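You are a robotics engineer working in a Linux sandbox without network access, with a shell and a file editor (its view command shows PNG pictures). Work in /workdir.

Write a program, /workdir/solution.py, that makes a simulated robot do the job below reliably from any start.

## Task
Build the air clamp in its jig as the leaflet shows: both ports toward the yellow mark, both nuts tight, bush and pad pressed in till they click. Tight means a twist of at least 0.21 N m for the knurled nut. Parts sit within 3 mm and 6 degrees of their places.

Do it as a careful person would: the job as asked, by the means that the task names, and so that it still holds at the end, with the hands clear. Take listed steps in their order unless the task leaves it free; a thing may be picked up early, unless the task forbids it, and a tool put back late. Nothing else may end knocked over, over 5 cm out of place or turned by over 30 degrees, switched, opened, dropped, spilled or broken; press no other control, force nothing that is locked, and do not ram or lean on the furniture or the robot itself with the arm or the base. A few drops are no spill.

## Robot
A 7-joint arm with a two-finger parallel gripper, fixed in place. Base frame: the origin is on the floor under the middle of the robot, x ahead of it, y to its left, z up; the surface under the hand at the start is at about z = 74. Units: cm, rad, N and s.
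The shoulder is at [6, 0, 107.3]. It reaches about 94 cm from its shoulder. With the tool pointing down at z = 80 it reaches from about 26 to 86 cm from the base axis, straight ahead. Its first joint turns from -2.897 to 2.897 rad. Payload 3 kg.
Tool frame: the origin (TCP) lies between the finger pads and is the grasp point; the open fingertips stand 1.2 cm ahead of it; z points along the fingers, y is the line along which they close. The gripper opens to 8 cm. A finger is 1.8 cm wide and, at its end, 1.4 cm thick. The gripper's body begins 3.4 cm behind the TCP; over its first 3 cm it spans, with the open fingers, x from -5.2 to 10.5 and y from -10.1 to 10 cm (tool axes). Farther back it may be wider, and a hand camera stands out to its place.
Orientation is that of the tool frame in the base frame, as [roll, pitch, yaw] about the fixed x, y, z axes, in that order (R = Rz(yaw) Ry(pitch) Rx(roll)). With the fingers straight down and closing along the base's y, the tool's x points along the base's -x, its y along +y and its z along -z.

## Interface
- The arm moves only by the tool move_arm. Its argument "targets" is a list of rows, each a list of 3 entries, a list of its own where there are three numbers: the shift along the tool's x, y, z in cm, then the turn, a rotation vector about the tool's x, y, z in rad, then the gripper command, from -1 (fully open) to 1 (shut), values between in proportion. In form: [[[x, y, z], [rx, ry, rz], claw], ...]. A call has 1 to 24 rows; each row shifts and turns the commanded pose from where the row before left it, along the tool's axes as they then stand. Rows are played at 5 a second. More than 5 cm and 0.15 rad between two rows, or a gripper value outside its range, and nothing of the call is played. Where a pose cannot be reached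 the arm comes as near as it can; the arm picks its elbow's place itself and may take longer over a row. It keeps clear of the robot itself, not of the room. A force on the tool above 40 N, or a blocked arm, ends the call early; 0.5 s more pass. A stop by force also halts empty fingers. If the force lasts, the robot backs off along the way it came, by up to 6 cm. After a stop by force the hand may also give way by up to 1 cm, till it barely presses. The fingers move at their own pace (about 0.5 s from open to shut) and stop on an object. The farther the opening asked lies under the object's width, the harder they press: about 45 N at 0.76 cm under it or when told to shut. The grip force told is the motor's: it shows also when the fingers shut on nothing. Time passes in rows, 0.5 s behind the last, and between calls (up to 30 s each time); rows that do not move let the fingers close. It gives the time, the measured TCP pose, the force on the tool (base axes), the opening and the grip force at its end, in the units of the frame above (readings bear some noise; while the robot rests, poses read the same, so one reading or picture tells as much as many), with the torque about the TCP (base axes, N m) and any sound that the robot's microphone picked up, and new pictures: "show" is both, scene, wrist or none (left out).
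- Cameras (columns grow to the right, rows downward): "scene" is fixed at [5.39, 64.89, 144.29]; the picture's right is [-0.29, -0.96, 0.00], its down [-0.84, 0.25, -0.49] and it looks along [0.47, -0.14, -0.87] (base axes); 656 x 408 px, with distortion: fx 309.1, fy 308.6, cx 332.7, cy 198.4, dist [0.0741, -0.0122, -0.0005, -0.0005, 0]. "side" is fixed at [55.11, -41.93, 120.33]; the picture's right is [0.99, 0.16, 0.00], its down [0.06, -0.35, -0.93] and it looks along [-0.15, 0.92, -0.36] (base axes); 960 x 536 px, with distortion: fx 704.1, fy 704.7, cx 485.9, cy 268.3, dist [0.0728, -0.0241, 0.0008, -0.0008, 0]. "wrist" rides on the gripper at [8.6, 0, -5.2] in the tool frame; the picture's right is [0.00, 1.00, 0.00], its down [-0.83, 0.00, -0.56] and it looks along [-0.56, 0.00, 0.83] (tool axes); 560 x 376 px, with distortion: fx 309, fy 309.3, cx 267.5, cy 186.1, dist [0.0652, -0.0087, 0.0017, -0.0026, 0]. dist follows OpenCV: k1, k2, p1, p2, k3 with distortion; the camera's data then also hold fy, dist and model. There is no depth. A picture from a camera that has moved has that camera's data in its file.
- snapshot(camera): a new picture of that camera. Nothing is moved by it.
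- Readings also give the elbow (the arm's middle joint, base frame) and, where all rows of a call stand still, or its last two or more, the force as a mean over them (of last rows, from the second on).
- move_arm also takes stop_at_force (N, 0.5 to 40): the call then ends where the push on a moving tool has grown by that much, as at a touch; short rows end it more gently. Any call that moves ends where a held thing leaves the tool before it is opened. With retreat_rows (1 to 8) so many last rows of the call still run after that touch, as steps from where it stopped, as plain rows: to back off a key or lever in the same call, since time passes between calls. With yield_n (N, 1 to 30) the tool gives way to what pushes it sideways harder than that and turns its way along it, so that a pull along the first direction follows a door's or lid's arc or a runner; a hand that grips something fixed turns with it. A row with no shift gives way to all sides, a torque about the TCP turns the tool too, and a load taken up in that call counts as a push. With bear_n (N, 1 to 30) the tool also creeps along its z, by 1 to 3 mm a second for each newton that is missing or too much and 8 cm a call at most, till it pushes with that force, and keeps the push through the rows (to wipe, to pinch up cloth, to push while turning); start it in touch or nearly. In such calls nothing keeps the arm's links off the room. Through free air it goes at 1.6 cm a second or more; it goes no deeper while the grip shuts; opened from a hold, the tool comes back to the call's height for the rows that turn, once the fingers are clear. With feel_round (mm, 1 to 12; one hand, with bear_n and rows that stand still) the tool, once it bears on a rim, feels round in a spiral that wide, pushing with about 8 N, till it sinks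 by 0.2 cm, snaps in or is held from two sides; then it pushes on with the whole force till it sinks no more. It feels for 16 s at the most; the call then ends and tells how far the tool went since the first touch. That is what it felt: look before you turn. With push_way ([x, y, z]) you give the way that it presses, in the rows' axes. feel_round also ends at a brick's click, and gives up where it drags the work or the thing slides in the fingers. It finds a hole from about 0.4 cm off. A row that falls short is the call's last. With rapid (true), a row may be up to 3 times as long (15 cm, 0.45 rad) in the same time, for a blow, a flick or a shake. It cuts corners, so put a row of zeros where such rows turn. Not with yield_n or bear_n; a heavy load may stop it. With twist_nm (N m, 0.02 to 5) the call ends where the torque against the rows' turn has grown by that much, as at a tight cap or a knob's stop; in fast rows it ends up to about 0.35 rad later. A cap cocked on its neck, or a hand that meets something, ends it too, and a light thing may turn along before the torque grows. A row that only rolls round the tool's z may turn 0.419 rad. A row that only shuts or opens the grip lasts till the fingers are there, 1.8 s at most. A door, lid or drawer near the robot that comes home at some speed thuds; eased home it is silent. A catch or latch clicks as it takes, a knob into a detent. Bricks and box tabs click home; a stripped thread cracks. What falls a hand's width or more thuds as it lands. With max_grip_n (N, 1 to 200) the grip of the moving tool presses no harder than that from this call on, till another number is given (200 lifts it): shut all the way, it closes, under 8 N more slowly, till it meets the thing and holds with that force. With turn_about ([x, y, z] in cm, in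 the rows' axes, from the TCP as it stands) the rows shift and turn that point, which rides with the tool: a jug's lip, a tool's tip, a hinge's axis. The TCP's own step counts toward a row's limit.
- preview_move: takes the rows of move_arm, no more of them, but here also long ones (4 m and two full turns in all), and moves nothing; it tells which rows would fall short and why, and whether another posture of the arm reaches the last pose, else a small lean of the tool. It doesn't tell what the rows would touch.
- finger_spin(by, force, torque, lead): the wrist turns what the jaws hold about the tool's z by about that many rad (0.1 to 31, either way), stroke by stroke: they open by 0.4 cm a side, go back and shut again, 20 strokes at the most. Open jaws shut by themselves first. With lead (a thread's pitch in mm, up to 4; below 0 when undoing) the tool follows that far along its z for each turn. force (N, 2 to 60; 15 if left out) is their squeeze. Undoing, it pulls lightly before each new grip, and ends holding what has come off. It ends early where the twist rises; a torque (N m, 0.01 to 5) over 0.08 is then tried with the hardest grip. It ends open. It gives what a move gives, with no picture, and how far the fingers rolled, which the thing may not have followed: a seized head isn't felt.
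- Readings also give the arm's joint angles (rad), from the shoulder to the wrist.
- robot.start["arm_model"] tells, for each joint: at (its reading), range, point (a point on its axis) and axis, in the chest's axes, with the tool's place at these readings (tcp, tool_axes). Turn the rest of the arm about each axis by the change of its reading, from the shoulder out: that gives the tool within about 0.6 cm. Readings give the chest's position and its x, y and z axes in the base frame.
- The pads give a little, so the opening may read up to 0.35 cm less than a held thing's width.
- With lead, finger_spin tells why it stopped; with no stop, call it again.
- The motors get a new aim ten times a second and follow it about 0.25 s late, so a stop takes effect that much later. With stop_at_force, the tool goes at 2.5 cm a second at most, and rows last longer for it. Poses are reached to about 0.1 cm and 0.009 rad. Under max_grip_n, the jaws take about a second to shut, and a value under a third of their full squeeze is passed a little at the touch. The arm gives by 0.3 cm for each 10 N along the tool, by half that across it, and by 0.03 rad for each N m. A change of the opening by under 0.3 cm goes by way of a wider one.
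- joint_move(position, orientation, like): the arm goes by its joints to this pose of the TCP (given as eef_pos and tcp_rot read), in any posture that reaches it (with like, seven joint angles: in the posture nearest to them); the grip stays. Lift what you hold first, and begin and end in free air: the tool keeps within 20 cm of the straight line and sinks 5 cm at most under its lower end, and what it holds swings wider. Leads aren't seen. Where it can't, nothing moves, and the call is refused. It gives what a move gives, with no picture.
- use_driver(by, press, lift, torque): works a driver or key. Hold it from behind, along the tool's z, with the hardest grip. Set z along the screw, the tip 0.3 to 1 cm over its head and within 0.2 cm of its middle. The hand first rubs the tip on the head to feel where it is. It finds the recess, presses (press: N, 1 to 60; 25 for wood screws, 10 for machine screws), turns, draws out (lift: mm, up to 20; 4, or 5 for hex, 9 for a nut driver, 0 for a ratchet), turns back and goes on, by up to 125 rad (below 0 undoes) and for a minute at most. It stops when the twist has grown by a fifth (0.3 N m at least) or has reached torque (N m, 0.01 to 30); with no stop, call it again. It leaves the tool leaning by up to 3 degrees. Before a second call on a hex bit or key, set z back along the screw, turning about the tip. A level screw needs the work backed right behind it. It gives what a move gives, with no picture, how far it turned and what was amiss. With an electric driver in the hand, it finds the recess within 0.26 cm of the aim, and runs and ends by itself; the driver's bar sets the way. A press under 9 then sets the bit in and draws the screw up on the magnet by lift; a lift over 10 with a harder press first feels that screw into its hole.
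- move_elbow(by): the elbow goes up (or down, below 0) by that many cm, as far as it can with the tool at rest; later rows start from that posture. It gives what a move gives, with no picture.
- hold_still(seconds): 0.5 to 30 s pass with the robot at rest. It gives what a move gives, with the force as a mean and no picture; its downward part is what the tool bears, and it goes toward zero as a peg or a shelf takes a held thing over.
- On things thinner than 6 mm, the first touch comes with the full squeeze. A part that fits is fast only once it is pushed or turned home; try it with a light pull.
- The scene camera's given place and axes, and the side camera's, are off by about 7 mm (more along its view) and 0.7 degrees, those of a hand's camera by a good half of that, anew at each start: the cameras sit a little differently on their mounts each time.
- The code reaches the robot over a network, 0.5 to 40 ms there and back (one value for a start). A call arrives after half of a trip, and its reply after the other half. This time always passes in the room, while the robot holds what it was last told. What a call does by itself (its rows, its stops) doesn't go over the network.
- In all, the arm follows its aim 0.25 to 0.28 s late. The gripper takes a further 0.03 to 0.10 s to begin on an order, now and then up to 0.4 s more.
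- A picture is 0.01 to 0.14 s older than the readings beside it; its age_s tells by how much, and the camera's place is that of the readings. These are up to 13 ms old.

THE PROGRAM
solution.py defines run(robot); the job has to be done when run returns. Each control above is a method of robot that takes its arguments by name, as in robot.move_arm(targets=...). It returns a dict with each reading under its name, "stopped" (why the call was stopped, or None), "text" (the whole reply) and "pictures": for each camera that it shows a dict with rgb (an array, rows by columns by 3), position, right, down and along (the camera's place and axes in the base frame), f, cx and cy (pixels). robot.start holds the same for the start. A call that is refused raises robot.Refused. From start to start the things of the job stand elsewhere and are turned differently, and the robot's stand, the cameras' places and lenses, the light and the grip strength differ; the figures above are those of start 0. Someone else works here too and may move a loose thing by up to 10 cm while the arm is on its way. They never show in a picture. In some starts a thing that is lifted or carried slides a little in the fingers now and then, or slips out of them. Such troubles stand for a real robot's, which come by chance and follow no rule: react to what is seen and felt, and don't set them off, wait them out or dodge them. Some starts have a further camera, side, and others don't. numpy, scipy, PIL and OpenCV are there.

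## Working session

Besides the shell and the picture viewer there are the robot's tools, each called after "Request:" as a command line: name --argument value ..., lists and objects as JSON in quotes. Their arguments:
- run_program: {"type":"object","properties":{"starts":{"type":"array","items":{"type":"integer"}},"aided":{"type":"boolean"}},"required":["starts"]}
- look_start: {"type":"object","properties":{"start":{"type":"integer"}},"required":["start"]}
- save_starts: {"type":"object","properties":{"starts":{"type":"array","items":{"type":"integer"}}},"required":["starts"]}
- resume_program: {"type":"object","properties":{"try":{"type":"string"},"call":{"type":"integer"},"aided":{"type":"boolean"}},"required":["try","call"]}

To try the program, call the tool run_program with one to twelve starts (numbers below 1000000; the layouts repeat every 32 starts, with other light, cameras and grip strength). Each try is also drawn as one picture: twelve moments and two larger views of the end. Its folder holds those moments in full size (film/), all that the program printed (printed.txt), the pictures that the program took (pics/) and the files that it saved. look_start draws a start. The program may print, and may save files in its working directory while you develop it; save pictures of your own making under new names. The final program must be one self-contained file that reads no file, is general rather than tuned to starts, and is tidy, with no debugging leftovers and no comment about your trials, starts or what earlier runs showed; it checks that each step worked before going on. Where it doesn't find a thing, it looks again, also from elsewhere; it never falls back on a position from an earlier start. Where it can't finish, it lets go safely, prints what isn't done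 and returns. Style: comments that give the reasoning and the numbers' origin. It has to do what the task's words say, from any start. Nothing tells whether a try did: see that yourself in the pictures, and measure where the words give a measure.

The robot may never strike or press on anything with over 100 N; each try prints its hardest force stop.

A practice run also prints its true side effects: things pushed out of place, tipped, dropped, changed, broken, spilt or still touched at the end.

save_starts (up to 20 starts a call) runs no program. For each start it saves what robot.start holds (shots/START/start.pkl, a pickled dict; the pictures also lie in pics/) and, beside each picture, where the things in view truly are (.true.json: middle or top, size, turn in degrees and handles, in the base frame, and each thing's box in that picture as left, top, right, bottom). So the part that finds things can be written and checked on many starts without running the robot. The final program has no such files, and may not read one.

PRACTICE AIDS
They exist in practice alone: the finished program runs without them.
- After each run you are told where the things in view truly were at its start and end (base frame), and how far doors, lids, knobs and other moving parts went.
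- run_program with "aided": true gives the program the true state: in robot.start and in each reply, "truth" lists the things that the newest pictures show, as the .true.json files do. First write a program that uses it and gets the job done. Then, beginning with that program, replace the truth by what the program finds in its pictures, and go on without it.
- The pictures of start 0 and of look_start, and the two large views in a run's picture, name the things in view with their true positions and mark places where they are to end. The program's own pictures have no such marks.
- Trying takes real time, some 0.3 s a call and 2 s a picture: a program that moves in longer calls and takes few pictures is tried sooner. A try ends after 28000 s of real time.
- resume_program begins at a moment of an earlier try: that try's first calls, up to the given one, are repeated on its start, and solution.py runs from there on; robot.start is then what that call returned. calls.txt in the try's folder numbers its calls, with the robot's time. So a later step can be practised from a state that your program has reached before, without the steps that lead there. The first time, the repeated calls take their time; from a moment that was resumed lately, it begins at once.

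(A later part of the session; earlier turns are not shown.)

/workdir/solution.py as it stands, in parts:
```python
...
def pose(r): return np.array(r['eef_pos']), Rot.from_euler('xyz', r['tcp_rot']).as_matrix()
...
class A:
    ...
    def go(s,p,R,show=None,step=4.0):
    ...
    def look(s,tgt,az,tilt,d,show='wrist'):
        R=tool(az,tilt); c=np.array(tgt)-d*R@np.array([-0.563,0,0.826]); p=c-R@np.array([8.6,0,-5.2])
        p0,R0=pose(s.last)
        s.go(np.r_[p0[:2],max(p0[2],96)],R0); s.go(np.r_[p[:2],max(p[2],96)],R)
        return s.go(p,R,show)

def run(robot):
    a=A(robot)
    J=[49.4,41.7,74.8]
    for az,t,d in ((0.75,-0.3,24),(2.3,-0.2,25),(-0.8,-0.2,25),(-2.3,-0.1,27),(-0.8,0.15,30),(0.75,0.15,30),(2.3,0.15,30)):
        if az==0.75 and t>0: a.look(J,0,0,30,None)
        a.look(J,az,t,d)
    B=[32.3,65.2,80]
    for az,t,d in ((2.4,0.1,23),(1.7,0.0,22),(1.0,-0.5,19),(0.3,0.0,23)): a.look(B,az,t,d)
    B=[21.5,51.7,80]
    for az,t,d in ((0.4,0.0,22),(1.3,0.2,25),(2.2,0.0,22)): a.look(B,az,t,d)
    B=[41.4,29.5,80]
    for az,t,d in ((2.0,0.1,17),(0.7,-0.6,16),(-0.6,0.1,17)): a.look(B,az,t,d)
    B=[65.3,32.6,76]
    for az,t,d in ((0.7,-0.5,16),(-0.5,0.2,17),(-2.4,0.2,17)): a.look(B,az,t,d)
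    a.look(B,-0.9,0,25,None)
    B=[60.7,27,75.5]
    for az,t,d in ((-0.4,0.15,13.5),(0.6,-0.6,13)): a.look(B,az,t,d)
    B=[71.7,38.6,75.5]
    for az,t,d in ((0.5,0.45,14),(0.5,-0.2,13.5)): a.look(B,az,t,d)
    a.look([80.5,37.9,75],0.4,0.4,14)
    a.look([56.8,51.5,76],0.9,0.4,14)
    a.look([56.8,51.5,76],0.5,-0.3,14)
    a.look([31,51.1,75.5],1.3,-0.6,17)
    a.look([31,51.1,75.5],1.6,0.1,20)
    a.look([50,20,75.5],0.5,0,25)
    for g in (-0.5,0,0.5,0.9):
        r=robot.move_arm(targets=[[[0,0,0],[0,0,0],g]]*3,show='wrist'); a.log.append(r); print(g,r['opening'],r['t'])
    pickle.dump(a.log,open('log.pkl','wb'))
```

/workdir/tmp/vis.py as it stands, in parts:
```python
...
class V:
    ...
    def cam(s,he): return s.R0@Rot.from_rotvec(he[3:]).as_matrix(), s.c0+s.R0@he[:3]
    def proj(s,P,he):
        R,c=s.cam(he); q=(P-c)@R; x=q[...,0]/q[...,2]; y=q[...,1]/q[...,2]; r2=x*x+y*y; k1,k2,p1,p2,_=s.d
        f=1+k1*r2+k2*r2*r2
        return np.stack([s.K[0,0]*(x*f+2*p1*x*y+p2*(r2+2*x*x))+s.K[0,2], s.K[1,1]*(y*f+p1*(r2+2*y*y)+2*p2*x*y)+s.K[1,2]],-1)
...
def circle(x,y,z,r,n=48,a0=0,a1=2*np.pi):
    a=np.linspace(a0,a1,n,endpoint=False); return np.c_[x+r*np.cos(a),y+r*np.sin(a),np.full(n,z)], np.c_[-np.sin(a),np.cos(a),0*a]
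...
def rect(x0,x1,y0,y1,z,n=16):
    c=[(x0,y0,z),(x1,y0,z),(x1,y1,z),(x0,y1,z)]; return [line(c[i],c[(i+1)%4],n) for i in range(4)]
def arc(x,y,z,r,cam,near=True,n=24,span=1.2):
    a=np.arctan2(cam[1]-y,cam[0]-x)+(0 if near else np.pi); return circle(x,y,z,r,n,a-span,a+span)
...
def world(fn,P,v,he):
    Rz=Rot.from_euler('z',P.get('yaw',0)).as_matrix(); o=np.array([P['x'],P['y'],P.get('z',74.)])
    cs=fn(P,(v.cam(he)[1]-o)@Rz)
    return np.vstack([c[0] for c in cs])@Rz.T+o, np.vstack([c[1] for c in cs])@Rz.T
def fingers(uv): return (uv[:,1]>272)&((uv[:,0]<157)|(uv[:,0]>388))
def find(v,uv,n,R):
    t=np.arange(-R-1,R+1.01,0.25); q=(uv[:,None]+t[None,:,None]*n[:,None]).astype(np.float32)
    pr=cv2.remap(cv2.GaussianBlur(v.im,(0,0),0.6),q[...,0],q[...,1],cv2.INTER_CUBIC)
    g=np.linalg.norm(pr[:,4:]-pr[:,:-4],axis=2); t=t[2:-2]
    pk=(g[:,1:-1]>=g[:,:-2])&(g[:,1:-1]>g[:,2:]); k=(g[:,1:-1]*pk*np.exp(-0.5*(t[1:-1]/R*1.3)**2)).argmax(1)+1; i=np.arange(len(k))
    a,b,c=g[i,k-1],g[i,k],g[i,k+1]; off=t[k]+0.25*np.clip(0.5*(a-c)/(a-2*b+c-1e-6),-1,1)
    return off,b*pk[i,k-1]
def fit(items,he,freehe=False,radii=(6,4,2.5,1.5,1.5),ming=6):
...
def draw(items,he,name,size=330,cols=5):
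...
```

View /workdir/tmp/o.png

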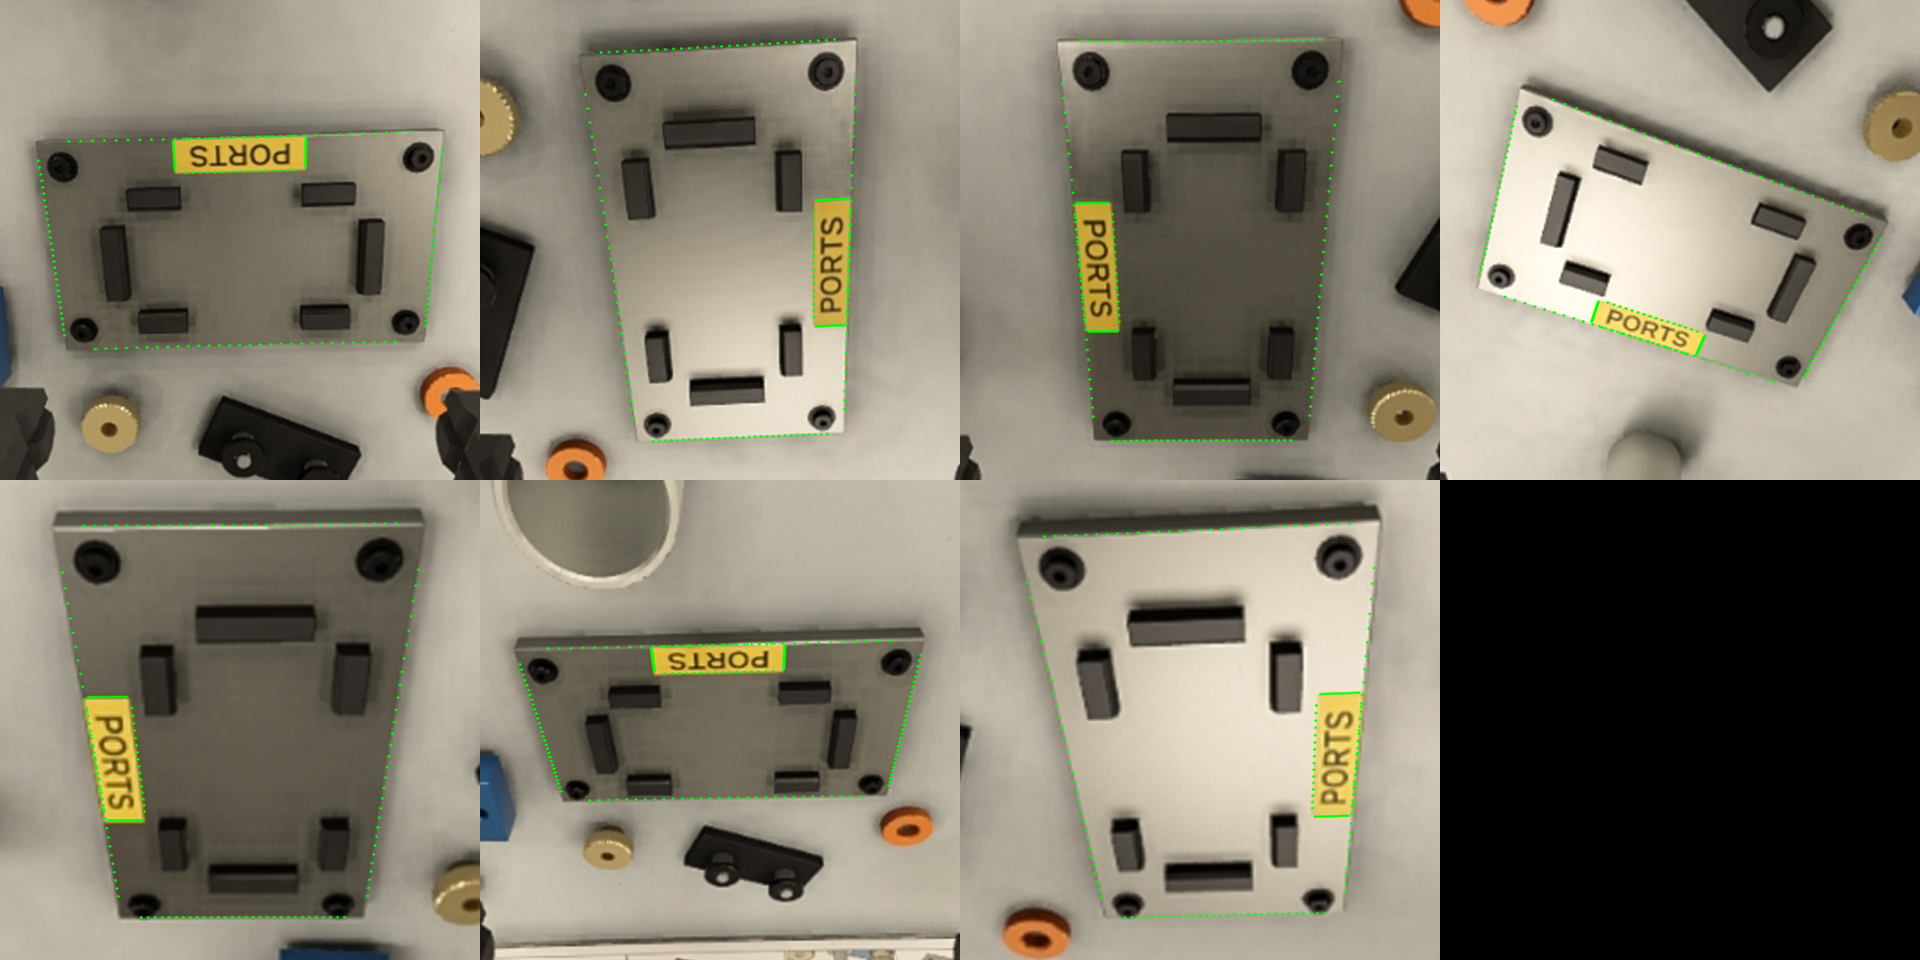

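```bash
cd /workdir/tmp; cat > m3.py <<'E'
from vis import *
L=pickle.load(open('../runs/004_start0/log.pkl','rb'))[:-4]+pickle.load(open('../runs/003_start0/log.pkl','rb')); W=[V(l['pictures']['wrist']) for l in L]
he=np.array([-0.22,0,0,-0.005,0,-0.0125])
def seen(P,z,m=25,dmax=38):
    o=[]
    for v in W:
        X=np.array([P['x'],P['y'],z]); R,c=v.cam(he)
        if (X-c)@R[:,2]<3 or np.linalg.norm(X-c)>dmax or (c-X)[2]/np.linalg.norm(X-c)<0.55: continue
        u=v.proj(X,he)
        if m<u[0]<560-m and m<u[1]<376-m and not (u[1]>272-m and (u[0]<157+m or u[0]>388-m)): o.append(v)
    return o
def jig(P,cam): return rect(-P['a'],P['a'],-P['b'],P['b'],P['h'],20)+rect(-P['la'],P['la'],P['l0'],P['l1'],P['h'],16)
def ring(P,cam): return [circle(0,0,P['h'],P['ri'],24),arc(0,0,P['h'],P['ro'],cam,False,24,1.5),arc(0,0,0,P['ro'],cam,True,16,1.0)]
def front(P,cam): return rect(-P['a'],P['a'],-P['b'],P['b'],P['h'],20)+[circle(0,0,P['h'],P['rc'],30),circle(P['s'],0,P['h'],P['rs'],20),circle(-P['s'],0,P['h'],P['rs'],20)]
if __name__=='__main__':
    J=dict(x=49.6,y=41.67,yaw=-0.781,a=9.25,b=5.3,h=0.8,la=3.05,l0=-5.28,l1=-3.72)
    R1=dict(x=38.7,y=57.0,h=0.8,ri=0.65,ro=1.5);R2=dict(R1,x=47.9,y=55.6)
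    F=dict(x=65.3,y=32.6,yaw=np.radians(131),a=5.5,b=2.5,h=2.6,rc=0.95,rs=0.55,s=4.2)
    v=W[17]; print(len(W))
    F['x']-=0.85*np.sin(np.radians(131)); F['y']+=0.85*np.cos(np.radians(131))
    it=[(jig,J,['x','y','yaw'],seen(J,75)),(ring,R1,['x','y'],seen(R1,75)),(ring,R2,['x','y'],seen(R2,75)),(front,F,['x','y','yaw'],seen(F,76.6))]
    print([len(i[3]) for i in it])
    he=fit(it,he,True,(8,5,3))
    it=[(f,P,list(P),v) for f,P,_,v in it]
    he=fit(it,he,True,(3,2,1.5,1.5,1.5))
    draw([(f,P,_,v[::2][:6]) for f,P,_,v in it[1:]],he,'o.png',300,6)
    np.save('he.npy',he)
E
time python3 m3.py
```

```text
45
[14, 11, 8, 8]
mad 0.6629927779677177 n 4172 he [-0.053   0.1484 -0.0213 -0.0052 -0.0051 -0.0074]
jig {'x': 49.63, 'y': 41.655, 'yaw': -0.788, 'a': 9.25, 'b': 5.3, 'h': 0.8, 'la': 3.05, 'l0': -5.28, 'l1': -3.72}
ring {'x': 38.758, 'y': 56.862, 'h': 0.8, 'ri': 0.65, 'ro': 1.5}
ring {'x': 47.964, 'y': 55.56, 'h': 0.8, 'ri': 0.65, 'ro': 1.5}
front {'x': 64.726, 'y': 31.992, 'yaw': 2.291, 'a': 5.5, 'b': 2.5, 'h': 2.6, 'rc': 0.95, 'rs': 0.55, 's': 4.2}
mad 0.38253512503493076 n 3975 he [-0.0808  0.2283  0.0523 -0.0027 -0.0044 -0.0077]
jig {'x': 49.624, 'y': 41.637, 'yaw': -0.787, 'a': 9.161, 'b': 5.226, 'h': 0.906, 'la': 3.017, 'l0': -5.221, 'l1': -3.701}
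ring {'x': 38.812, 'y': 56.917, 'h': 0.655, 'ri': 0.644, 'ro': 1.506}
ring {'x': 48.012, 'y': 55.603, 'h': 0.684, 'ri': 0.645, 'ro': 1.503}
front {'x': 64.747, 'y': 31.966, 'yaw': 2.289, 'a': 5.455, 'b': 2.477, 'h': 2.598, 'rc': 0.984, 'rs': 0.531, 's': 4.363}
real	0m37.025s
user	0m42.601s
sys	0m1.220s
```

View /workdir/tmp/o.png

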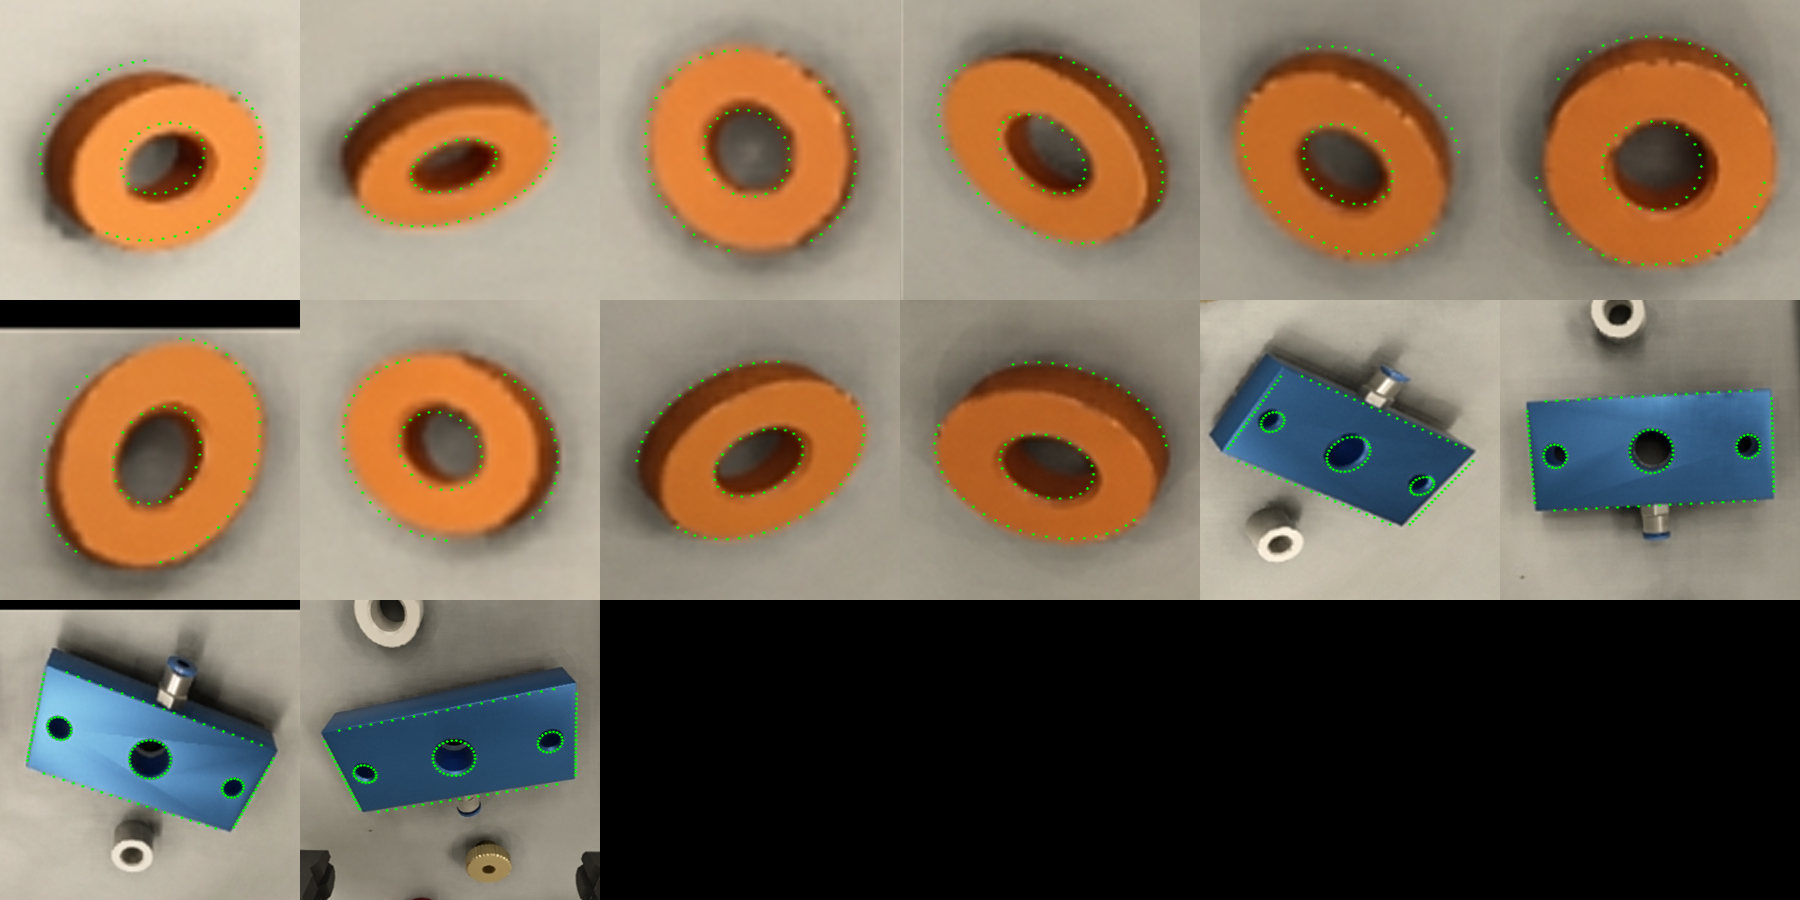

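```bash
cd /workdir/tmp; cat ../runs/003_start0/pics/000_wrist.json; echo; cat ../runs/004_start0/pics/000_wrist.json; echo;  cat ../runs/003_start0/pics/003_wrist.json; echo; cat ../runs/003_start0/pics/004_wrist.json; echo; cat > m4.py <<'E'
from m3 import *
import m3
def sh(a,b):
    a=cv2.imread(a,0).astype(np.float32);b=cv2.imread(b,0).astype(np.float32); print(cv2.phaseCorrelate(a[:270],b[:270]), np.abs(a-b).mean())
sh('../runs/003_start0/pics/003_wrist.png','../runs/003_start0/pics/004_wrist.png')
sh('../shots/0/pics/000_wrist.png','../runs/004_start0/pics/000_wrist.png')
A=W[:]
for S in (A[:30],A[30:]):
    m3.W[:]=S
    J=dict(x=49.6,y=41.67,yaw=-0.781,a=9.2,b=5.25,h=0.8,la=3.0,l0=-5.25,l1=-3.72)
    R1=dict(x=38.7,y=57.0,h=0.8,ri=0.65,ro=1.5);R2=dict(R1,x=47.9,y=55.6)
    F=dict(x=64.75,y=31.97,yaw=np.radians(131),a=5.5,b=2.5,h=2.6,rc=0.98,rs=0.53,s=4.4)
    it=[(jig,J,['x','y','yaw'],seen(J,75)),(ring,R1,['x','y'],seen(R1,75)),(ring,R2,['x','y'],seen(R2,75)),(front,F,['x','y','yaw'],seen(F,76.6))]
    h=fit(it,he,True,(8,5,3))
    it=[(f,P,list(P),v) for f,P,_,v in it]
    h=fit(it,h,True,(3,2,1.5,1.5))
E
python3 m4.py
```

```text
{"position": [16.02, 31.66, 108.26], "right": [0.002, 1.0, -0.0001], "down": [0.8261, -0.0016, 0.5634], "along": [0.5634, -0.0013, -0.8261], "f": 309.0, "cx": 267.5, "cy": 186.1, "fy": 309.3, "dist": [0.0652, -0.0087, 0.0017, -0.0026, 0], "model": "radial", "age_s": 0.103}
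{"position": [16.02, 31.66, 108.26], "right": [0.002, 1.0, -0.0001], "down": [0.8261, -0.0016, 0.5634], "along": [0.5634, -0.0013, -0.8261], "f": 309.0, "cx": 267.5, "cy": 186.1, "fy": 309.3, "dist": [0.0652, -0.0087, 0.0017, -0.0026, 0], "model": "radial", "age_s": 0.103}
{"position": [42.22, 34.63, 108.37], "right": [-0.6795, 0.7337, -0.0034], "down": [0.6996, 0.6494, 0.2982], "along": [0.221, 0.2003, -0.9545], "f": 309.0, "cx": 267.5, "cy": 186.1, "fy": 309.3, "dist": [0.0652, -0.0087, 0.0017, -0.0026, 0], "model": "radial", "age_s": 0.121}
{"position": [42.22, 34.63, 108.37], "right": [-0.6795, 0.7336, -0.0034], "down": [0.6996, 0.6494, 0.2982], "along": [0.2209, 0.2002, -0.9545], "f": 309.0, "cx": 267.5, "cy": 186.1, "fy": 309.3, "dist": [0.0652, -0.0087, 0.0017, -0.0026, 0], "model": "radial", "age_s": 0.128}
((-0.031854838547985764, 0.17172343560702075), 0.9775949175956318) 11.620915
((0.0, 0.0), 1.0) 0.0
mad 0.5726891012043627 n 3105 he [-0.0713  0.1996  0.0084 -0.0035 -0.0047 -0.0091]
jig {'x': 49.59, 'y': 41.662, 'yaw': -0.788, 'a': 9.2, 'b': 5.25, 'h': 0.8, 'la': 3.0, 'l0': -5.25, 'l1': -3.72}
ring {'x': 38.771, 'y': 56.877, 'h': 0.8, 'ri': 0.65, 'ro': 1.5}
ring {'x': 47.977, 'y': 55.571, 'h': 0.8, 'ri': 0.65, 'ro': 1.5}
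front {'x': 64.736, 'y': 31.99, 'yaw': 2.293, 'a': 5.5, 'b': 2.5, 'h': 2.6, 'rc': 0.98, 'rs': 0.53, 's': 4.4}
mad 0.3130219970543314 n 3000 he [-0.1032  0.2565  0.0219 -0.0024 -0.0035 -0.0088]
jig {'x': 49.608, 'y': 41.652, 'yaw': -0.786, 'a': 9.172, 'b': 5.226, 'h': 0.932, 'la': 3.015, 'l0': -5.221, 'l1': -3.7}
ring {'x': 38.793, 'y': 56.914, 'h': 0.67, 'ri': 0.647, 'ro': 1.505}
ring {'x': 47.999, 'y': 55.582, 'h': 0.68, 'ri': 0.633, 'ro': 1.504}
front {'x': 64.76, 'y': 31.973, 'yaw': 2.289, 'a': 5.463, 'b': 2.456, 'h': 2.651, 'rc': 1.006, 'rs': 0.556, 's': 4.386}
mad 0.5368594412078267 n 1116 he [-0.0856  0.0492  0.0759 -0.0088 -0.0027 -0.0047]
jig {'x': 49.63, 'y': 41.653, 'yaw': -0.79, 'a': 9.2, 'b': 5.25, 'h': 0.8, 'la': 3.0, 'l0': -5.25, 'l1': -3.72}
ring {'x': 38.668, 'y': 56.872, 'h': 0.8, 'ri': 0.65, 'ro': 1.5}
ring {'x': 47.888, 'y': 55.537, 'h': 0.8, 'ri': 0.65, 'ro': 1.5}
front {'x': 64.63, 'y': 31.836, 'yaw': 2.295, 'a': 5.5, 'b': 2.5, 'h': 2.6, 'rc': 0.98, 'rs': 0.53, 's': 4.4}
mad 0.2395813719166539 n 1069 he [-3.818e-01 -8.050e-02  1.819e-01 -6.600e-03  1.000e-04 -3.000e-04]
jig {'x': 49.76, 'y': 41.45, 'yaw': -0.792, 'a': 9.403, 'b': 5.381, 'h': 0.306, 'la': 3.093, 'l0': -5.38, 'l1': -3.821}
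ring {'x': 38.786, 'y': 56.695, 'h': 0.575, 'ri': 0.633, 'ro': 1.51}
ring {'x': 47.877, 'y': 55.333, 'h': 0.629, 'ri': 0.639, 'ro': 1.508}
front {'x': 64.507, 'y': 31.442, 'yaw': 2.281, 'a': 5.377, 'b': 2.394, 'h': 2.667, 'rc': 0.891, 'rs': 0.453, 's': 4.256}
```

```bash
cd /workdir/tmp; cat > ba.py <<'E'
from vis import *
def match(fn,P,v,he,R,ming=6):
    X,T=world(fn,P,v,he); uv=v.proj(X,he); t=v.proj(X+0.01*T,he)-uv; n=np.c_[-t[:,1],t[:,0]]; n/=np.linalg.norm(n,axis=1)[:,None]+1e-9
    ok=(uv[:,0]>5)&(uv[:,0]<v.im.shape[1]-5)&(uv[:,1]>5)&(uv[:,1]<v.im.shape[0]-5)&~fingers(uv)
    off,g=find(v,uv,n,R); ok&=g>ming
    return ok,(uv+off[:,None]*n)[ok],n[ok],np.minimum(1,g[ok]/25)
def ba(items,he,radii,sig_v=None,intr=False,freehe=True,quiet=False):
    views=[]; [views.append(v) for it in items for v in it[3] if v not in views]
    for v in views:
        if not hasattr(v,'dv'): v.dv=np.zeros(6)
    idx={};n=10
    for i,it in enumerate(items): idx[i]=n; n+=len(it[2])
    for v in views: idx[v]=n; n+=6
    def setk(k,d):
        for v in views:
            if k==0: v.K[0,0]+=d; v.K[1,1]+=d
            if k==1: v.K[0,2]+=d
            if k==2: v.K[1,2]+=d
            if k==3: v.d[0]+=d*0.01
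    for R in radii:
        obs=[(i,v)+match(it[0],it[1],v,he+v.dv,R) for i,it in enumerate(items) for v in it[3]]
        for rep in range(2):
            H=np.zeros((n,n)); b=np.zeros(n); allr=[]
            for i,v,ok,m,nn,w in obs:
                fn,P,free,_=items[i]
                f=lambda h: ((v.proj(world(fn,P,v,h)[0][ok],h)-m)*nn).sum(1)
                h=he+v.dv; r=f(h); cols=[];J=[]
                for k in range(6):
                    d=(f(h+1e-5*np.eye(6)[k])-r)/1e-5; J+=[d,d]; cols+=[k,idx[v]+k]
                if intr:
                    for k in range(4): setk(k,1e-3); J.append((f(h)-r)/1e-3); setk(k,-1e-3); cols.append(6+k)
                for k,a in enumerate(free): P[a]+=1e-4; J.append((f(h)-r)/1e-4); P[a]-=1e-4; cols.append(idx[i]+k)
                J=np.array(J).T; ww=w**2/(1+(r/(R/4))**2)/1.0
                H[np.ix_(cols,cols)]+=J.T@(J*ww[:,None]); b[cols]-=J.T@(r*ww); allr.append(r)
            H+=np.eye(n)*1e-2
            if not freehe: H[:6,:6]+=np.eye(6)*1e14
            for v in views:
                s=np.array(sig_v if sig_v is not None else [1e-6]*6); k=np.arange(6)+idx[v]; H[k,k]+=1/s**2; b[k]-=v.dv/s**2
            x=np.linalg.solve(H,b); he+=x[:6]
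            if intr:
                for k in range(4): setk(k,x[6+k])
            for i,it in enumerate(items):
                for k,a in enumerate(it[2]): it[1][a]+=x[idx[i]+k]
            for v in views: v.dv+=x[idx[v]:idx[v]+6]
    if not quiet:
        print('mad',np.median(abs(np.concatenate(allr))).round(3),'he',he.round(4),'K',views[0].K[[0,0,1],[0,2,2]].round(1),views[0].d[0].round(4))
        for fn,P,free,_ in items: print(' ',fn.__name__,{k:round(float(x),3) for k,x in P.items()})
    return views
def drawv(items,he,name,size=330,cols=5):
    ims=[]
    for fn,P,free,views in items:
        for v in views:
            h=he+getattr(v,'dv',0)
            uv=v.proj(world(fn,P,v,h)[0],h); c=(uv.max(0)+uv.min(0))/2; s=size/((uv.max(0)-uv.min(0)).max()*1.15+10)
            M=np.array([[s,0,size/2-s*c[0]],[0,s,size/2-s*c[1]]]); im=cv2.warpAffine(v.rgb[...,::-1].copy(),M,(size,size),flags=cv2.INTER_CUBIC)
            for q in uv@M[:,:2].T+M[:,2]: cv2.circle(im,tuple(int(x*16) for x in q),12,(0,255,0),-1,cv2.LINE_AA,4)
            ims.append(im)
    while len(ims)%cols: ims.append(ims[0]*0)
    cv2.imwrite(name,np.vstack([np.hstack(ims[i:i+cols]) for i in range(0,len(ims),cols)]))
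E
cat > m5.py <<'E'
from m3 import *
from ba import *
np.set_printoptions(suppress=True,linewidth=150)
J=dict(x=49.6,y=41.67,yaw=-0.781,a=9.2,b=5.25,h=0.8,la=3.0,l0=-5.25,l1=-3.72)
R1=dict(x=38.7,y=57.0,h=0.8,ri=0.65,ro=1.5);R2=dict(R1,x=47.9,y=55.6)
F=dict(x=64.75,y=31.97,yaw=np.radians(131),a=5.5,b=2.5,h=2.6,rc=0.98,rs=0.53,s=4.4)
it=[(jig,J,['x','y','yaw'],seen(J,75)),(ring,R1,['x','y'],seen(R1,75)),(ring,R2,['x','y'],seen(R2,75)),(front,F,['x','y','yaw'],seen(F,76.6))]
ba(it,he,(8,5,3))
it=[(f,P,list(P),v) for f,P,_,v in it]
ba(it,he,(3,3,2,2,1.5,1.5),intr=True)
vs=ba(it,he,(3,3,2,2,1.5,1.5),intr=True,sig_v=[0.1]*3+[0.003]*3)
for v in vs: print(W.index(v),v.dv[:3].round(2),(v.dv[3:]*1000).round(1),(v.R0@v.dv[:3]).round(2))
E
time python3 m5.py
```

```text
mad 0.689 he [-0.0983  0.1704  0.0118 -0.0044 -0.0036 -0.0081] K [309.  267.5 186.1] 0.0652
  jig {'x': 49.61, 'y': 41.654, 'yaw': -0.787, 'a': 9.2, 'b': 5.25, 'h': 0.8, 'la': 3.0, 'l0': -5.25, 'l1': -3.72}
  ring {'x': 38.761, 'y': 56.88, 'h': 0.8, 'ri': 0.65, 'ro': 1.5}
  ring {'x': 47.967, 'y': 55.572, 'h': 0.8, 'ri': 0.65, 'ro': 1.5}
  front {'x': 64.724, 'y': 31.98, 'yaw': 2.293, 'a': 5.5, 'b': 2.5, 'h': 2.6, 'rc': 0.98, 'rs': 0.53, 's': 4.4}
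mad 0.397 he [-0.1373  0.2137  0.0313  0.0043 -0.0049 -0.0076] K [309.6 266.7 183.5] 0.0653
  jig {'x': 49.617, 'y': 41.639, 'yaw': -0.786, 'a': 9.159, 'b': 5.222, 'h': 0.932, 'la': 3.014, 'l0': -5.209, 'l1': -3.698}
  ring {'x': 38.809, 'y': 56.921, 'h': 0.67, 'ri': 0.653, 'ro': 1.504}
  ring {'x': 48.012, 'y': 55.589, 'h': 0.695, 'ri': 0.645, 'ro': 1.501}
  front {'x': 64.752, 'y': 31.953, 'yaw': 2.29, 'a': 5.447, 'b': 2.481, 'h': 2.584, 'rc': 0.975, 'rs': 0.538, 's': 4.38}
mad 0.183 he [-0.1714  0.1409  0.2466  0.0006 -0.0005 -0.008 ] K [306.8 267.6 184.6] 0.0662
  jig {'x': 49.559, 'y': 41.615, 'yaw': -0.785, 'a': 9.167, 'b': 5.244, 'h': 0.873, 'la': 3.014, 'l0': -5.238, 'l1': -3.711}
  ring {'x': 38.77, 'y': 56.888, 'h': 0.638, 'ri': 0.644, 'ro': 1.504}
  ring {'x': 47.956, 'y': 55.551, 'h': 0.62, 'ri': 0.635, 'ro': 1.51}
  front {'x': 64.76, 'y': 31.944, 'yaw': 2.293, 'a': 5.482, 'b': 2.486, 'h': 2.45, 'rc': 1.011, 'rs': 0.551, 's': 4.411}
0 [-0.02 -0.09  0.05] [ 2.5 -0.1 -0.1] [-0.04 -0.06 -0.07]
1 [ 0.03 -0.07 -0.11] [-0.1  0.8 -1. ] [ 0.05 -0.1   0.07]
2 [-0.06 -0.03  0.06] [-0.6 -1.9  0.3] [-0.05 -0.04 -0.07]
3 [-0.    0.08 -0.07] [-2.  -1.1  1.1] [-0.02 -0.03  0.1 ]
4 [-0.03  0.03  0.04] [ 0.5 -0.8  0.6] [ 0.01 -0.06 -0.01]
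5 [0.01 0.   0.05] [ 1.  -0.5  0.9] [ 0.02  0.03 -0.03]
6 [ 0.02  0.04 -0.04] [-0.4  0.8 -0.8] [-0.01 -0.02  0.06]
14 [-0.06  0.03  0.02] [-2.1  0.4  0.7] [0.04 0.06 0.  ]
16 [-0.08 -0.01  0.03] [-0.1 -1.6 -0.1] [-0.04 -0.08 -0.03]
17 [ 0.    0.04 -0.03] [-0.7 -0.2 -2. ] [0.02 0.02 0.03]
19 [ 0.05  0.   -0.08] [-0.7 -0.2 -2.3] [0.07 0.02 0.06]
30 [0.01 0.04 0.09] [-0.9 -0.   0.6] [ 0.04  0.05 -0.07]
34 [ 0.04 -0.08  0.01] [ 1.8  2.1 -0.4] [-0.08 -0.02 -0.02]
35 [ 0.02 -0.02  0.03] [-0.4 -1.7  0.8] [ 0.    0.02 -0.04]
8 [ 0.03 -0.   -0.01] [0.2 0.5 0.3] [-0.03 -0.02  0.01]
9 [-0.03  0.03  0.02] [-0.9 -0.2 -0.6] [ 0.04  0.02 -0.01]
10 [ 0.   -0.01  0.  ] [0.3 0.1 0.1] [-0.01  0.   -0.01]
13 [-0.04  0.02 -0.02] [-0.2 -1.  -0.5] [0.03 0.03 0.03]
28 [-0.01  0.04  0.  ] [-0.8 -0.1 -0.2] [0.01 0.03 0.03]
36 [ 0.06 -0.06  0.01] [1.2 2.  0.1] [-0.07 -0.01 -0.05]
40 [0.01 0.04 0.02] [-0.1  0.2 -0.2] [0.01 0.04 0.01]
42 [-0.08 -0.01  0.05] [ 0.9 -0.4  2.1] [ 0.08 -0.02 -0.05]
26 [ 0.03  0.01 -0.03] [0.1 0.4 0.2] [-0.01  0.02  0.04]
44 [ 0.05  0.09 -0.07] [-0.7  1.   0.8] [-0.01  0.05  0.11]
18 [ 0.   -0.04  0.03] [-0.3  0.2 -0.7] [-0.01  0.   -0.05]
20 [ 0.03 -0.05  0.02] [0.9 0.3 0.2] [-0.    0.03 -0.05]
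39 [ 0.    0.07 -0.08] [-1.1  0.3 -0.4] [0.01 0.01 0.11]
41 [ 0.02 -0.08  0.02] [2.7 0.4 0.5] [-0.06 -0.01 -0.07]
real	0m11.599s
user	0m10.908s
sys	0m0.855s
```

```bash
cd /workdir/tmp; cat > k1.py <<'E'
import pickle,numpy as np
from scipy.spatial.transform import Rotation as Rot
np.set_printoptions(suppress=True,linewidth=170)
L=pickle.load(open('../runs/004_start0/log.pkl','rb'))[:-4]+pickle.load(open('../runs/003_start0/log.pkl','rb'))
M=pickle.load(open('../shots/0/start.pkl','rb'))['arm_model']
def fk(q):
    R=np.eye(3);t=np.zeros(3);ax=[];pt=[]
    for i in range(7):
        a=np.array(M['axis'][i]);a/=np.linalg.norm(a);p=np.array(M['point'][i]); ax.append(R@a);pt.append(R@p+t+[0,0,107.3])
        Q=Rot.from_rotvec(a*(q[i]-M['at'][i])).as_matrix(); t=t+R@(p-Q@p); R=R@Q
    return R@M['tcp']+t+[0,0,107.3], R@np.array(M['tool_axes']).T,np.array(ax),np.array(pt)
if __name__=='__main__':
  for l in L[:22]:
    p,R,_,_=fk(l['joint angles']); R1=Rot.from_euler('xyz',l['tcp_rot']).as_matrix(); w=l['pictures']['wrist']
    print((p-l['eef_pos']).round(2),(Rot.from_matrix(R@R1.T).as_rotvec()*1000).round(1),(R1.T@(w['position']-l['eef_pos'])).round(2),(R1.T@w['along']).round(4),l['chest position'],l['joint angles'])
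E
python3 k1.py
```

```text
[-0.02  0.   -0.04] [-0.6  0.9 -0.9] [ 8.63 -0.1  -5.13] [-0.5635 -0.002   0.8261] [-0.0, -0.0, 107.3] [0.909, 0.52, -0.166, 1.751, 0.091, 1.18, -0.047]
[0.02 0.03 0.03] [ 1.4 -0.2 -0.2] [ 8.72  0.02 -5.13] [-0.5619 -0.0022  0.8272] [-0.0, -0.0, 107.3] [0.806, 0.372, -0.04, 2.007, -0.262, 0.791, -1.342]
[-0.02 -0.05 -0.11] [-1.7  1.2  0.5] [ 8.52 -0.03 -5.14] [-0.5632  0.0007  0.8264] [-0.0, -0.0, 107.3] [1.004, 0.384, -0.25, 2.002, 0.408, 0.81, 1.279]
[-0.06  0.03 -0.04] [-0.9  1.6  2.5] [ 8.54  0.11 -5.15] [-0.5618  0.0001  0.8273] [-0.0, 0.01, 107.3] [1.873, 1.52, -1.724, 1.822, 1.595, 1.663, 2.07]
[0.02 0.02 0.01] [-0.  0. -1.] [ 8.56 -0.03 -5.12] [-0.5629 -0.0005  0.8265] [-0.0, -0.0, 107.3] [2.126, 1.442, -1.606, 1.841, 1.302, 1.501, 1.091]
[-0.    0.01  0.01] [-0.3 -1.2  0.4] [ 8.68 -0.08 -5.18] [-0.5628 -0.002   0.8266] [-0.0, -0.0, 107.3] [2.32, 1.237, -1.634, 2.4, 1.405, 1.267, -0.836]
[-0.03  0.    0.01] [ 0.5  1.9 -1.3] [ 8.74  0.05 -5.16] [-0.5614 -0.0011  0.8276] [-0.0, -0.0, 107.3] [1.655, 1.033, -1.393, 1.88, 1.196, 1.374, -2.424]
[-0.    0.03  0.06] [ 0.9 -0.   1.5] [ 8.73  0.06 -5.15] [-0.5615 -0.0003  0.8275] [-0.0, -0.0, 107.3] [1.995, 1.121, -1.325, 1.576, 1.21, 1.382, -1.892]
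[ 0.06 -0.04 -0.02] [-0.8 -0.6 -1.5] [ 8.76 -0.05 -5.17] [-0.5611 -0.0025  0.8278] [-0.0, -0.0, 107.3] [2.131, 1.215, -1.415, 1.63, 1.222, 1.401, -1.145]
[-0.   -0.04 -0.02] [-1.6 -0.3  0.6] [ 8.69 -0.06 -5.12] [-0.563  -0.0023  0.8265] [-0.0, -0.0, 107.3] [1.358, 1.328, -1.115, 0.358, 1.045, 2.018, -0.148]
[-0.01 -0.    0.05] [-0.4  0.9 -0.5] [ 8.63 -0.12 -5.16] [-0.5627 -0.001   0.8267] [-0.0, -0.0, 107.3] [2.18, 1.169, -1.384, 1.59, 1.164, 1.391, 0.36]
[-0.   -0.05 -0.04] [-0.2  0.5  0.6] [ 8.66 -0.14 -5.14] [-0.5637 -0.0001  0.8259] [-0.0, -0.0, 107.3] [1.96, 0.141, -0.625, 2.325, 0.133, 0.71, 0.838]
[-0.02  0.03  0.  ] [ 0.3 -0.8  1.6] [ 8.75 -0.06 -5.16] [-0.5629 -0.002   0.8264] [-0.0, -0.0, 107.3] [1.993, -0.161, -0.754, 2.655, -0.225, 0.419, 0.129]
[ 0.01 -0.01 -0.  ] [-1.4  0.7  1.7] [ 8.75  0.04 -5.16] [-0.5617 -0.0011  0.8273] [-0.0, -0.01, 107.3] [2.103, 0.195, -0.878, 2.311, 0.216, 0.723, -1.134]
[0.01 0.04 0.03] [ 0.9 -0.8 -1. ] [ 8.74  0.01 -5.18] [-0.5611 -0.0028  0.8278] [0.01, 0.01, 107.3] [2.513, -0.187, -1.915, 2.555, -0.162, 0.517, -1.267]
[-0.01  0.07  0.01] [ 0.  -0.9  0.7] [ 8.63 -0.11 -5.15] [-0.5632 -0.0023  0.8263] [-0.0, -0.0, 107.3] [1.515, 0.754, -0.929, 1.868, 0.496, 1.466, -0.382]
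[ 0.04 -0.04  0.  ] [-0.5  1.1 -0.4] [ 8.56 -0.06 -5.15] [-0.5636 -0.0002  0.8261] [-0.01, -0.0, 107.3] [2.267, 0.656, -1.419, 2.491, 0.876, 0.742, 0.761]
[-0.   -0.02  0.05] [ 0.8 -0.4  0.9] [ 8.64 -0.1  -5.15] [-0.5641 -0.0011  0.8257] [-0.0, -0.0, 107.3] [0.693, 1.293, -0.621, 0.442, 0.478, 1.951, -0.236]
[-0.02 -0.    0.  ] [0.4 1.1 1.8] [ 8.55 -0.09 -5.14] [-0.5628  0.0001  0.8266] [-0.0, -0.0, 107.3] [1.267, 0.803, -0.764, 1.822, 0.55, 0.677, 0.766]
[-0.02 -0.01 -0.09] [-0.1  0.4  0.9] [ 8.56  0.05 -5.11] [-0.5609  0.0006  0.8279] [-0.0, -0.0, 107.3] [1.267, 1.634, -1.883, 1.241, 1.555, 1.948, 2.075]
[-0.04 -0.04 -0.03] [-0.7  0.8 -0.2] [ 8.57 -0.12 -5.15] [-0.5625 -0.0003  0.8268] [-0.01, -0.0, 107.3] [1.651, 1.426, -1.346, 1.937, 1.485, 1.159, 0.15]
[-0.03  0.04 -0.01] [-0.9  0.7  2.7] [ 8.62 -0.11 -5.13] [-0.563  -0.0015  0.8264] [-0.01, -0.0, 107.3] [0.988, 1.461, -1.161, 0.909, 0.962, 1.868, -0.466]
```

```bash
cd /workdir/tmp; cat > m6.py <<'E'
from m3 import *
from ba import *
from k1 import fk
import sys
np.set_printoptions(suppress=True,linewidth=150)
Rtc=np.array([[0,1,0],[-0.8266,0,-0.5628],[-0.5628,0,0.8266]]).T; Rtc=Rot.from_matrix(Rtc).as_matrix()
for l,v in zip(L,W):
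    if sys.argv[1]=='tool': R=Rot.from_euler('xyz',l['tcp_rot']).as_matrix(); p=np.array(l['eef_pos'])
    else: p,R,_,_=fk(l['joint angles']); R=Rot.from_matrix(R).as_matrix()
    v.R0=R@Rtc; v.c0=p+R@[8.63,0,-5.15]
J=dict(x=49.6,y=41.67,yaw=-0.781,a=9.2,b=5.25,h=0.8,la=3.0,l0=-5.25,l1=-3.72)
R1=dict(x=38.7,y=57.0,h=0.8,ri=0.65,ro=1.5);R2=dict(R1,x=47.9,y=55.6)
F=dict(x=64.75,y=31.97,yaw=np.radians(131),a=5.5,b=2.5,h=2.6,rc=0.98,rs=0.53,s=4.4)
it=[(jig,J,['x','y','yaw'],seen(J,75)),(ring,R1,['x','y'],seen(R1,75)),(ring,R2,['x','y'],seen(R2,75)),(front,F,['x','y','yaw'],seen(F,76.6))]
ba(it,he,(8,5,3),quiet=True)
it=[(f,P,list(P),v) for f,P,_,v in it]
ba(it,he,(3,3,2,2,1.5,1.5),intr=False)
E
python3 m6.py tool; python3 m6.py fk; python3 - <<'E'
from k1 import *
for l in L[:30]:
    R1=Rot.from_euler('xyz',l['tcp_rot']).as_matrix(); w=l['pictures']['wrist']
    Rtc=Rot.from_matrix(np.array([[0,1,0],[-0.8266,0,-0.5628],[-0.5628,0,0.8266]]).T).as_matrix()
    print((w['position']-l['eef_pos']-R1@[8.63,0,-5.15]).round(2),(1000*Rot.from_matrix(np.c_[w['right'],w['down'],w['along']]@(R1@Rtc).T).as_rotvec()).round(1),l['t'])
E
```

```text
mad 0.458 he [-0.123   0.1875  0.0223 -0.0045 -0.0038 -0.008 ] K [309.  267.5 186.1] 0.0652
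  jig {'x': 49.532, 'y': 41.739, 'yaw': -0.785, 'a': 9.167, 'b': 5.236, 'h': 0.959, 'la': 3.012, 'l0': -5.233, 'l1': -3.712}
  ring {'x': 38.722, 'y': 57.026, 'h': 0.732, 'ri': 0.651, 'ro': 1.489}
  ring {'x': 47.909, 'y': 55.692, 'h': 0.705, 'ri': 0.639, 'ro': 1.5}
  front {'x': 64.655, 'y': 32.065, 'yaw': 2.294, 'a': 5.456, 'b': 2.47, 'h': 2.63, 'rc': 0.963, 'rs': 0.509, 's': 4.383}
mad 0.462 he [-0.105   0.2043 -0.036  -0.004  -0.0039 -0.0072] K [309.  267.5 186.1] 0.0652
  jig {'x': 49.53, 'y': 41.748, 'yaw': -0.784, 'a': 9.17, 'b': 5.236, 'h': 1.007, 'la': 3.015, 'l0': -5.21, 'l1': -3.683}
  ring {'x': 38.695, 'y': 56.984, 'h': 0.804, 'ri': 0.652, 'ro': 1.477}
  ring {'x': 47.894, 'y': 55.616, 'h': 0.821, 'ri': 0.645, 'ro': 1.468}
  front {'x': 64.674, 'y': 32.064, 'yaw': 2.292, 'a': 5.514, 'b': 2.484, 'h': 2.621, 'rc': 1.0, 'rs': 0.544, 's': 4.4}
[ 0.06 -0.08 -0.02] [-0.5 -1.6 -2. ] 3.6
[ 0.04 -0.08  0.  ] [ 0.5 -2.1 -1.3] 8.6
[ 0.05 -0.1  -0.03] [ 0.5 -1.1 -1. ] 15.6
[ 0.06 -0.12 -0.02] [ 0.9 -0.8 -0.5] 20.1
[ 0.03 -0.07 -0.01] [ 0.5 -0.7 -1.5] 23.9
[ 0.02 -0.1   0.02] [-1.2 -1.1 -1.2] 30.6
[ 0.04 -0.11 -0.01] [-1.3 -1.  -1.8] 35.0
[ 0.03 -0.11 -0.01] [-0.9 -1.4 -0.2] 39.0
[ 0.06 -0.13  0.01] [-1.7 -2.6 -1. ] 42.2
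[ 0.03 -0.08 -0.01] [-0.7 -2.2 -0.3] 46.1
[ 0.03 -0.12  0.01] [-0.5  0.  -1.1] 49.7
[ 0.03 -0.14 -0.01] [ 0.7 -0.9 -0.7] 53.9
[ 0.02 -0.13 -0.01] [-0.2 -1.5 -1.3] 57.5
[ 0.04 -0.12  0.01] [-0.6 -1.3 -0.9] 61.0
[ 0.04 -0.11  0.02] [-0.8 -3.3 -1.1] 64.9
[ 0.07 -0.09 -0.  ] [-1.5 -1.9 -1.3] 69.9
[ 0.03 -0.09  0.01] [-0.6 -0.8 -0.3] 74.7
[ 0.06 -0.09  0.01] [ 0.1 -1.9 -0.7] 80.1
[ 0.03 -0.12  0.01] [ 1.  -0.5 -0.9] 84.7
[ 0.01 -0.09 -0.02] [ 1.1 -2.5 -0.7] 89.7
[ 0.01 -0.13  0.  ] [ 1.  -0.1 -1.4] 97.6
[ 0.06 -0.09 -0.02] [-1.1 -1.1  0.4] 102.8
[ 0.04 -0.16  0.01] [-0.4 -0.7 -0.5] 107.9
[ 0.04 -0.11  0.01] [-0.7 -2.2 -0.6] 113.0
[ 0.   -0.12 -0.  ] [-0.1 -1.3 -1.3] 117.3
[-0.   -0.15 -0.  ] [-1.4 -0.8 -0.6] 122.0
[ 0.06 -0.13 -0.02] [-1.  -1.7 -0.7] 127.7
[ 0.05 -0.08  0.  ] [ 1.4 -0.8 -2.4] 133.2
[ 0.06 -0.14 -0.  ] [-0.2 -1.   0.2] 138.9
[ 0.03 -0.1   0.01] [-0.5 -1.3 -0.4] 143.3
```

```bash
cd /workdir; python3 - <<'E'
s=open('solution.py').read()
s=s[:s.index('def run')]+'''
def run(robot):
    a=A(robot)
    J=[49.4,41.7,74.8]
    r=a.look(J,0.75,-0.3,20,None); p,R=pose(r)
    for d,y in (([4,0,0],0),([-4,0,0],0),([0,4,0],0),([0,-4,0],0),([0,0,4],0),([0,0,-4],0),([0,0,0],0.3),([0,0,0],-0.3),([0.3,0,0],0),([-0.3,0,0],0)):
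        a.go(p+d,R@Rot.from_euler('z',y).as_matrix())
        a.go(p,R,'wrist')
        a.last=robot.move_arm(targets=[[[0,0,0],[0,0,0],-1]]*4,show='wrist'); a.log.append(a.last)
    pickle.dump(a.log,open('log.pkl','wb'))
    for i in range(3): print(robot.move_arm(targets=[[[0,0,0],[0,0,0],-1]]*4)['text'])
    print(robot.preview_move(targets=[[[-40,0,0],[0,0,0],-1]]))
    print(robot.preview_move(targets=[[[-4,0,0],[0,0,0],-1]]))
    for k in range(10):
        r=robot.move_arm(targets=[[[0.03,0,0],[0,0,0],-1]]); print(r['eef_pos'],r['tcp_rot'],r['joint angles'])
'''
open('solution.py','w').write(s)
E
```

```text
(no output)
```

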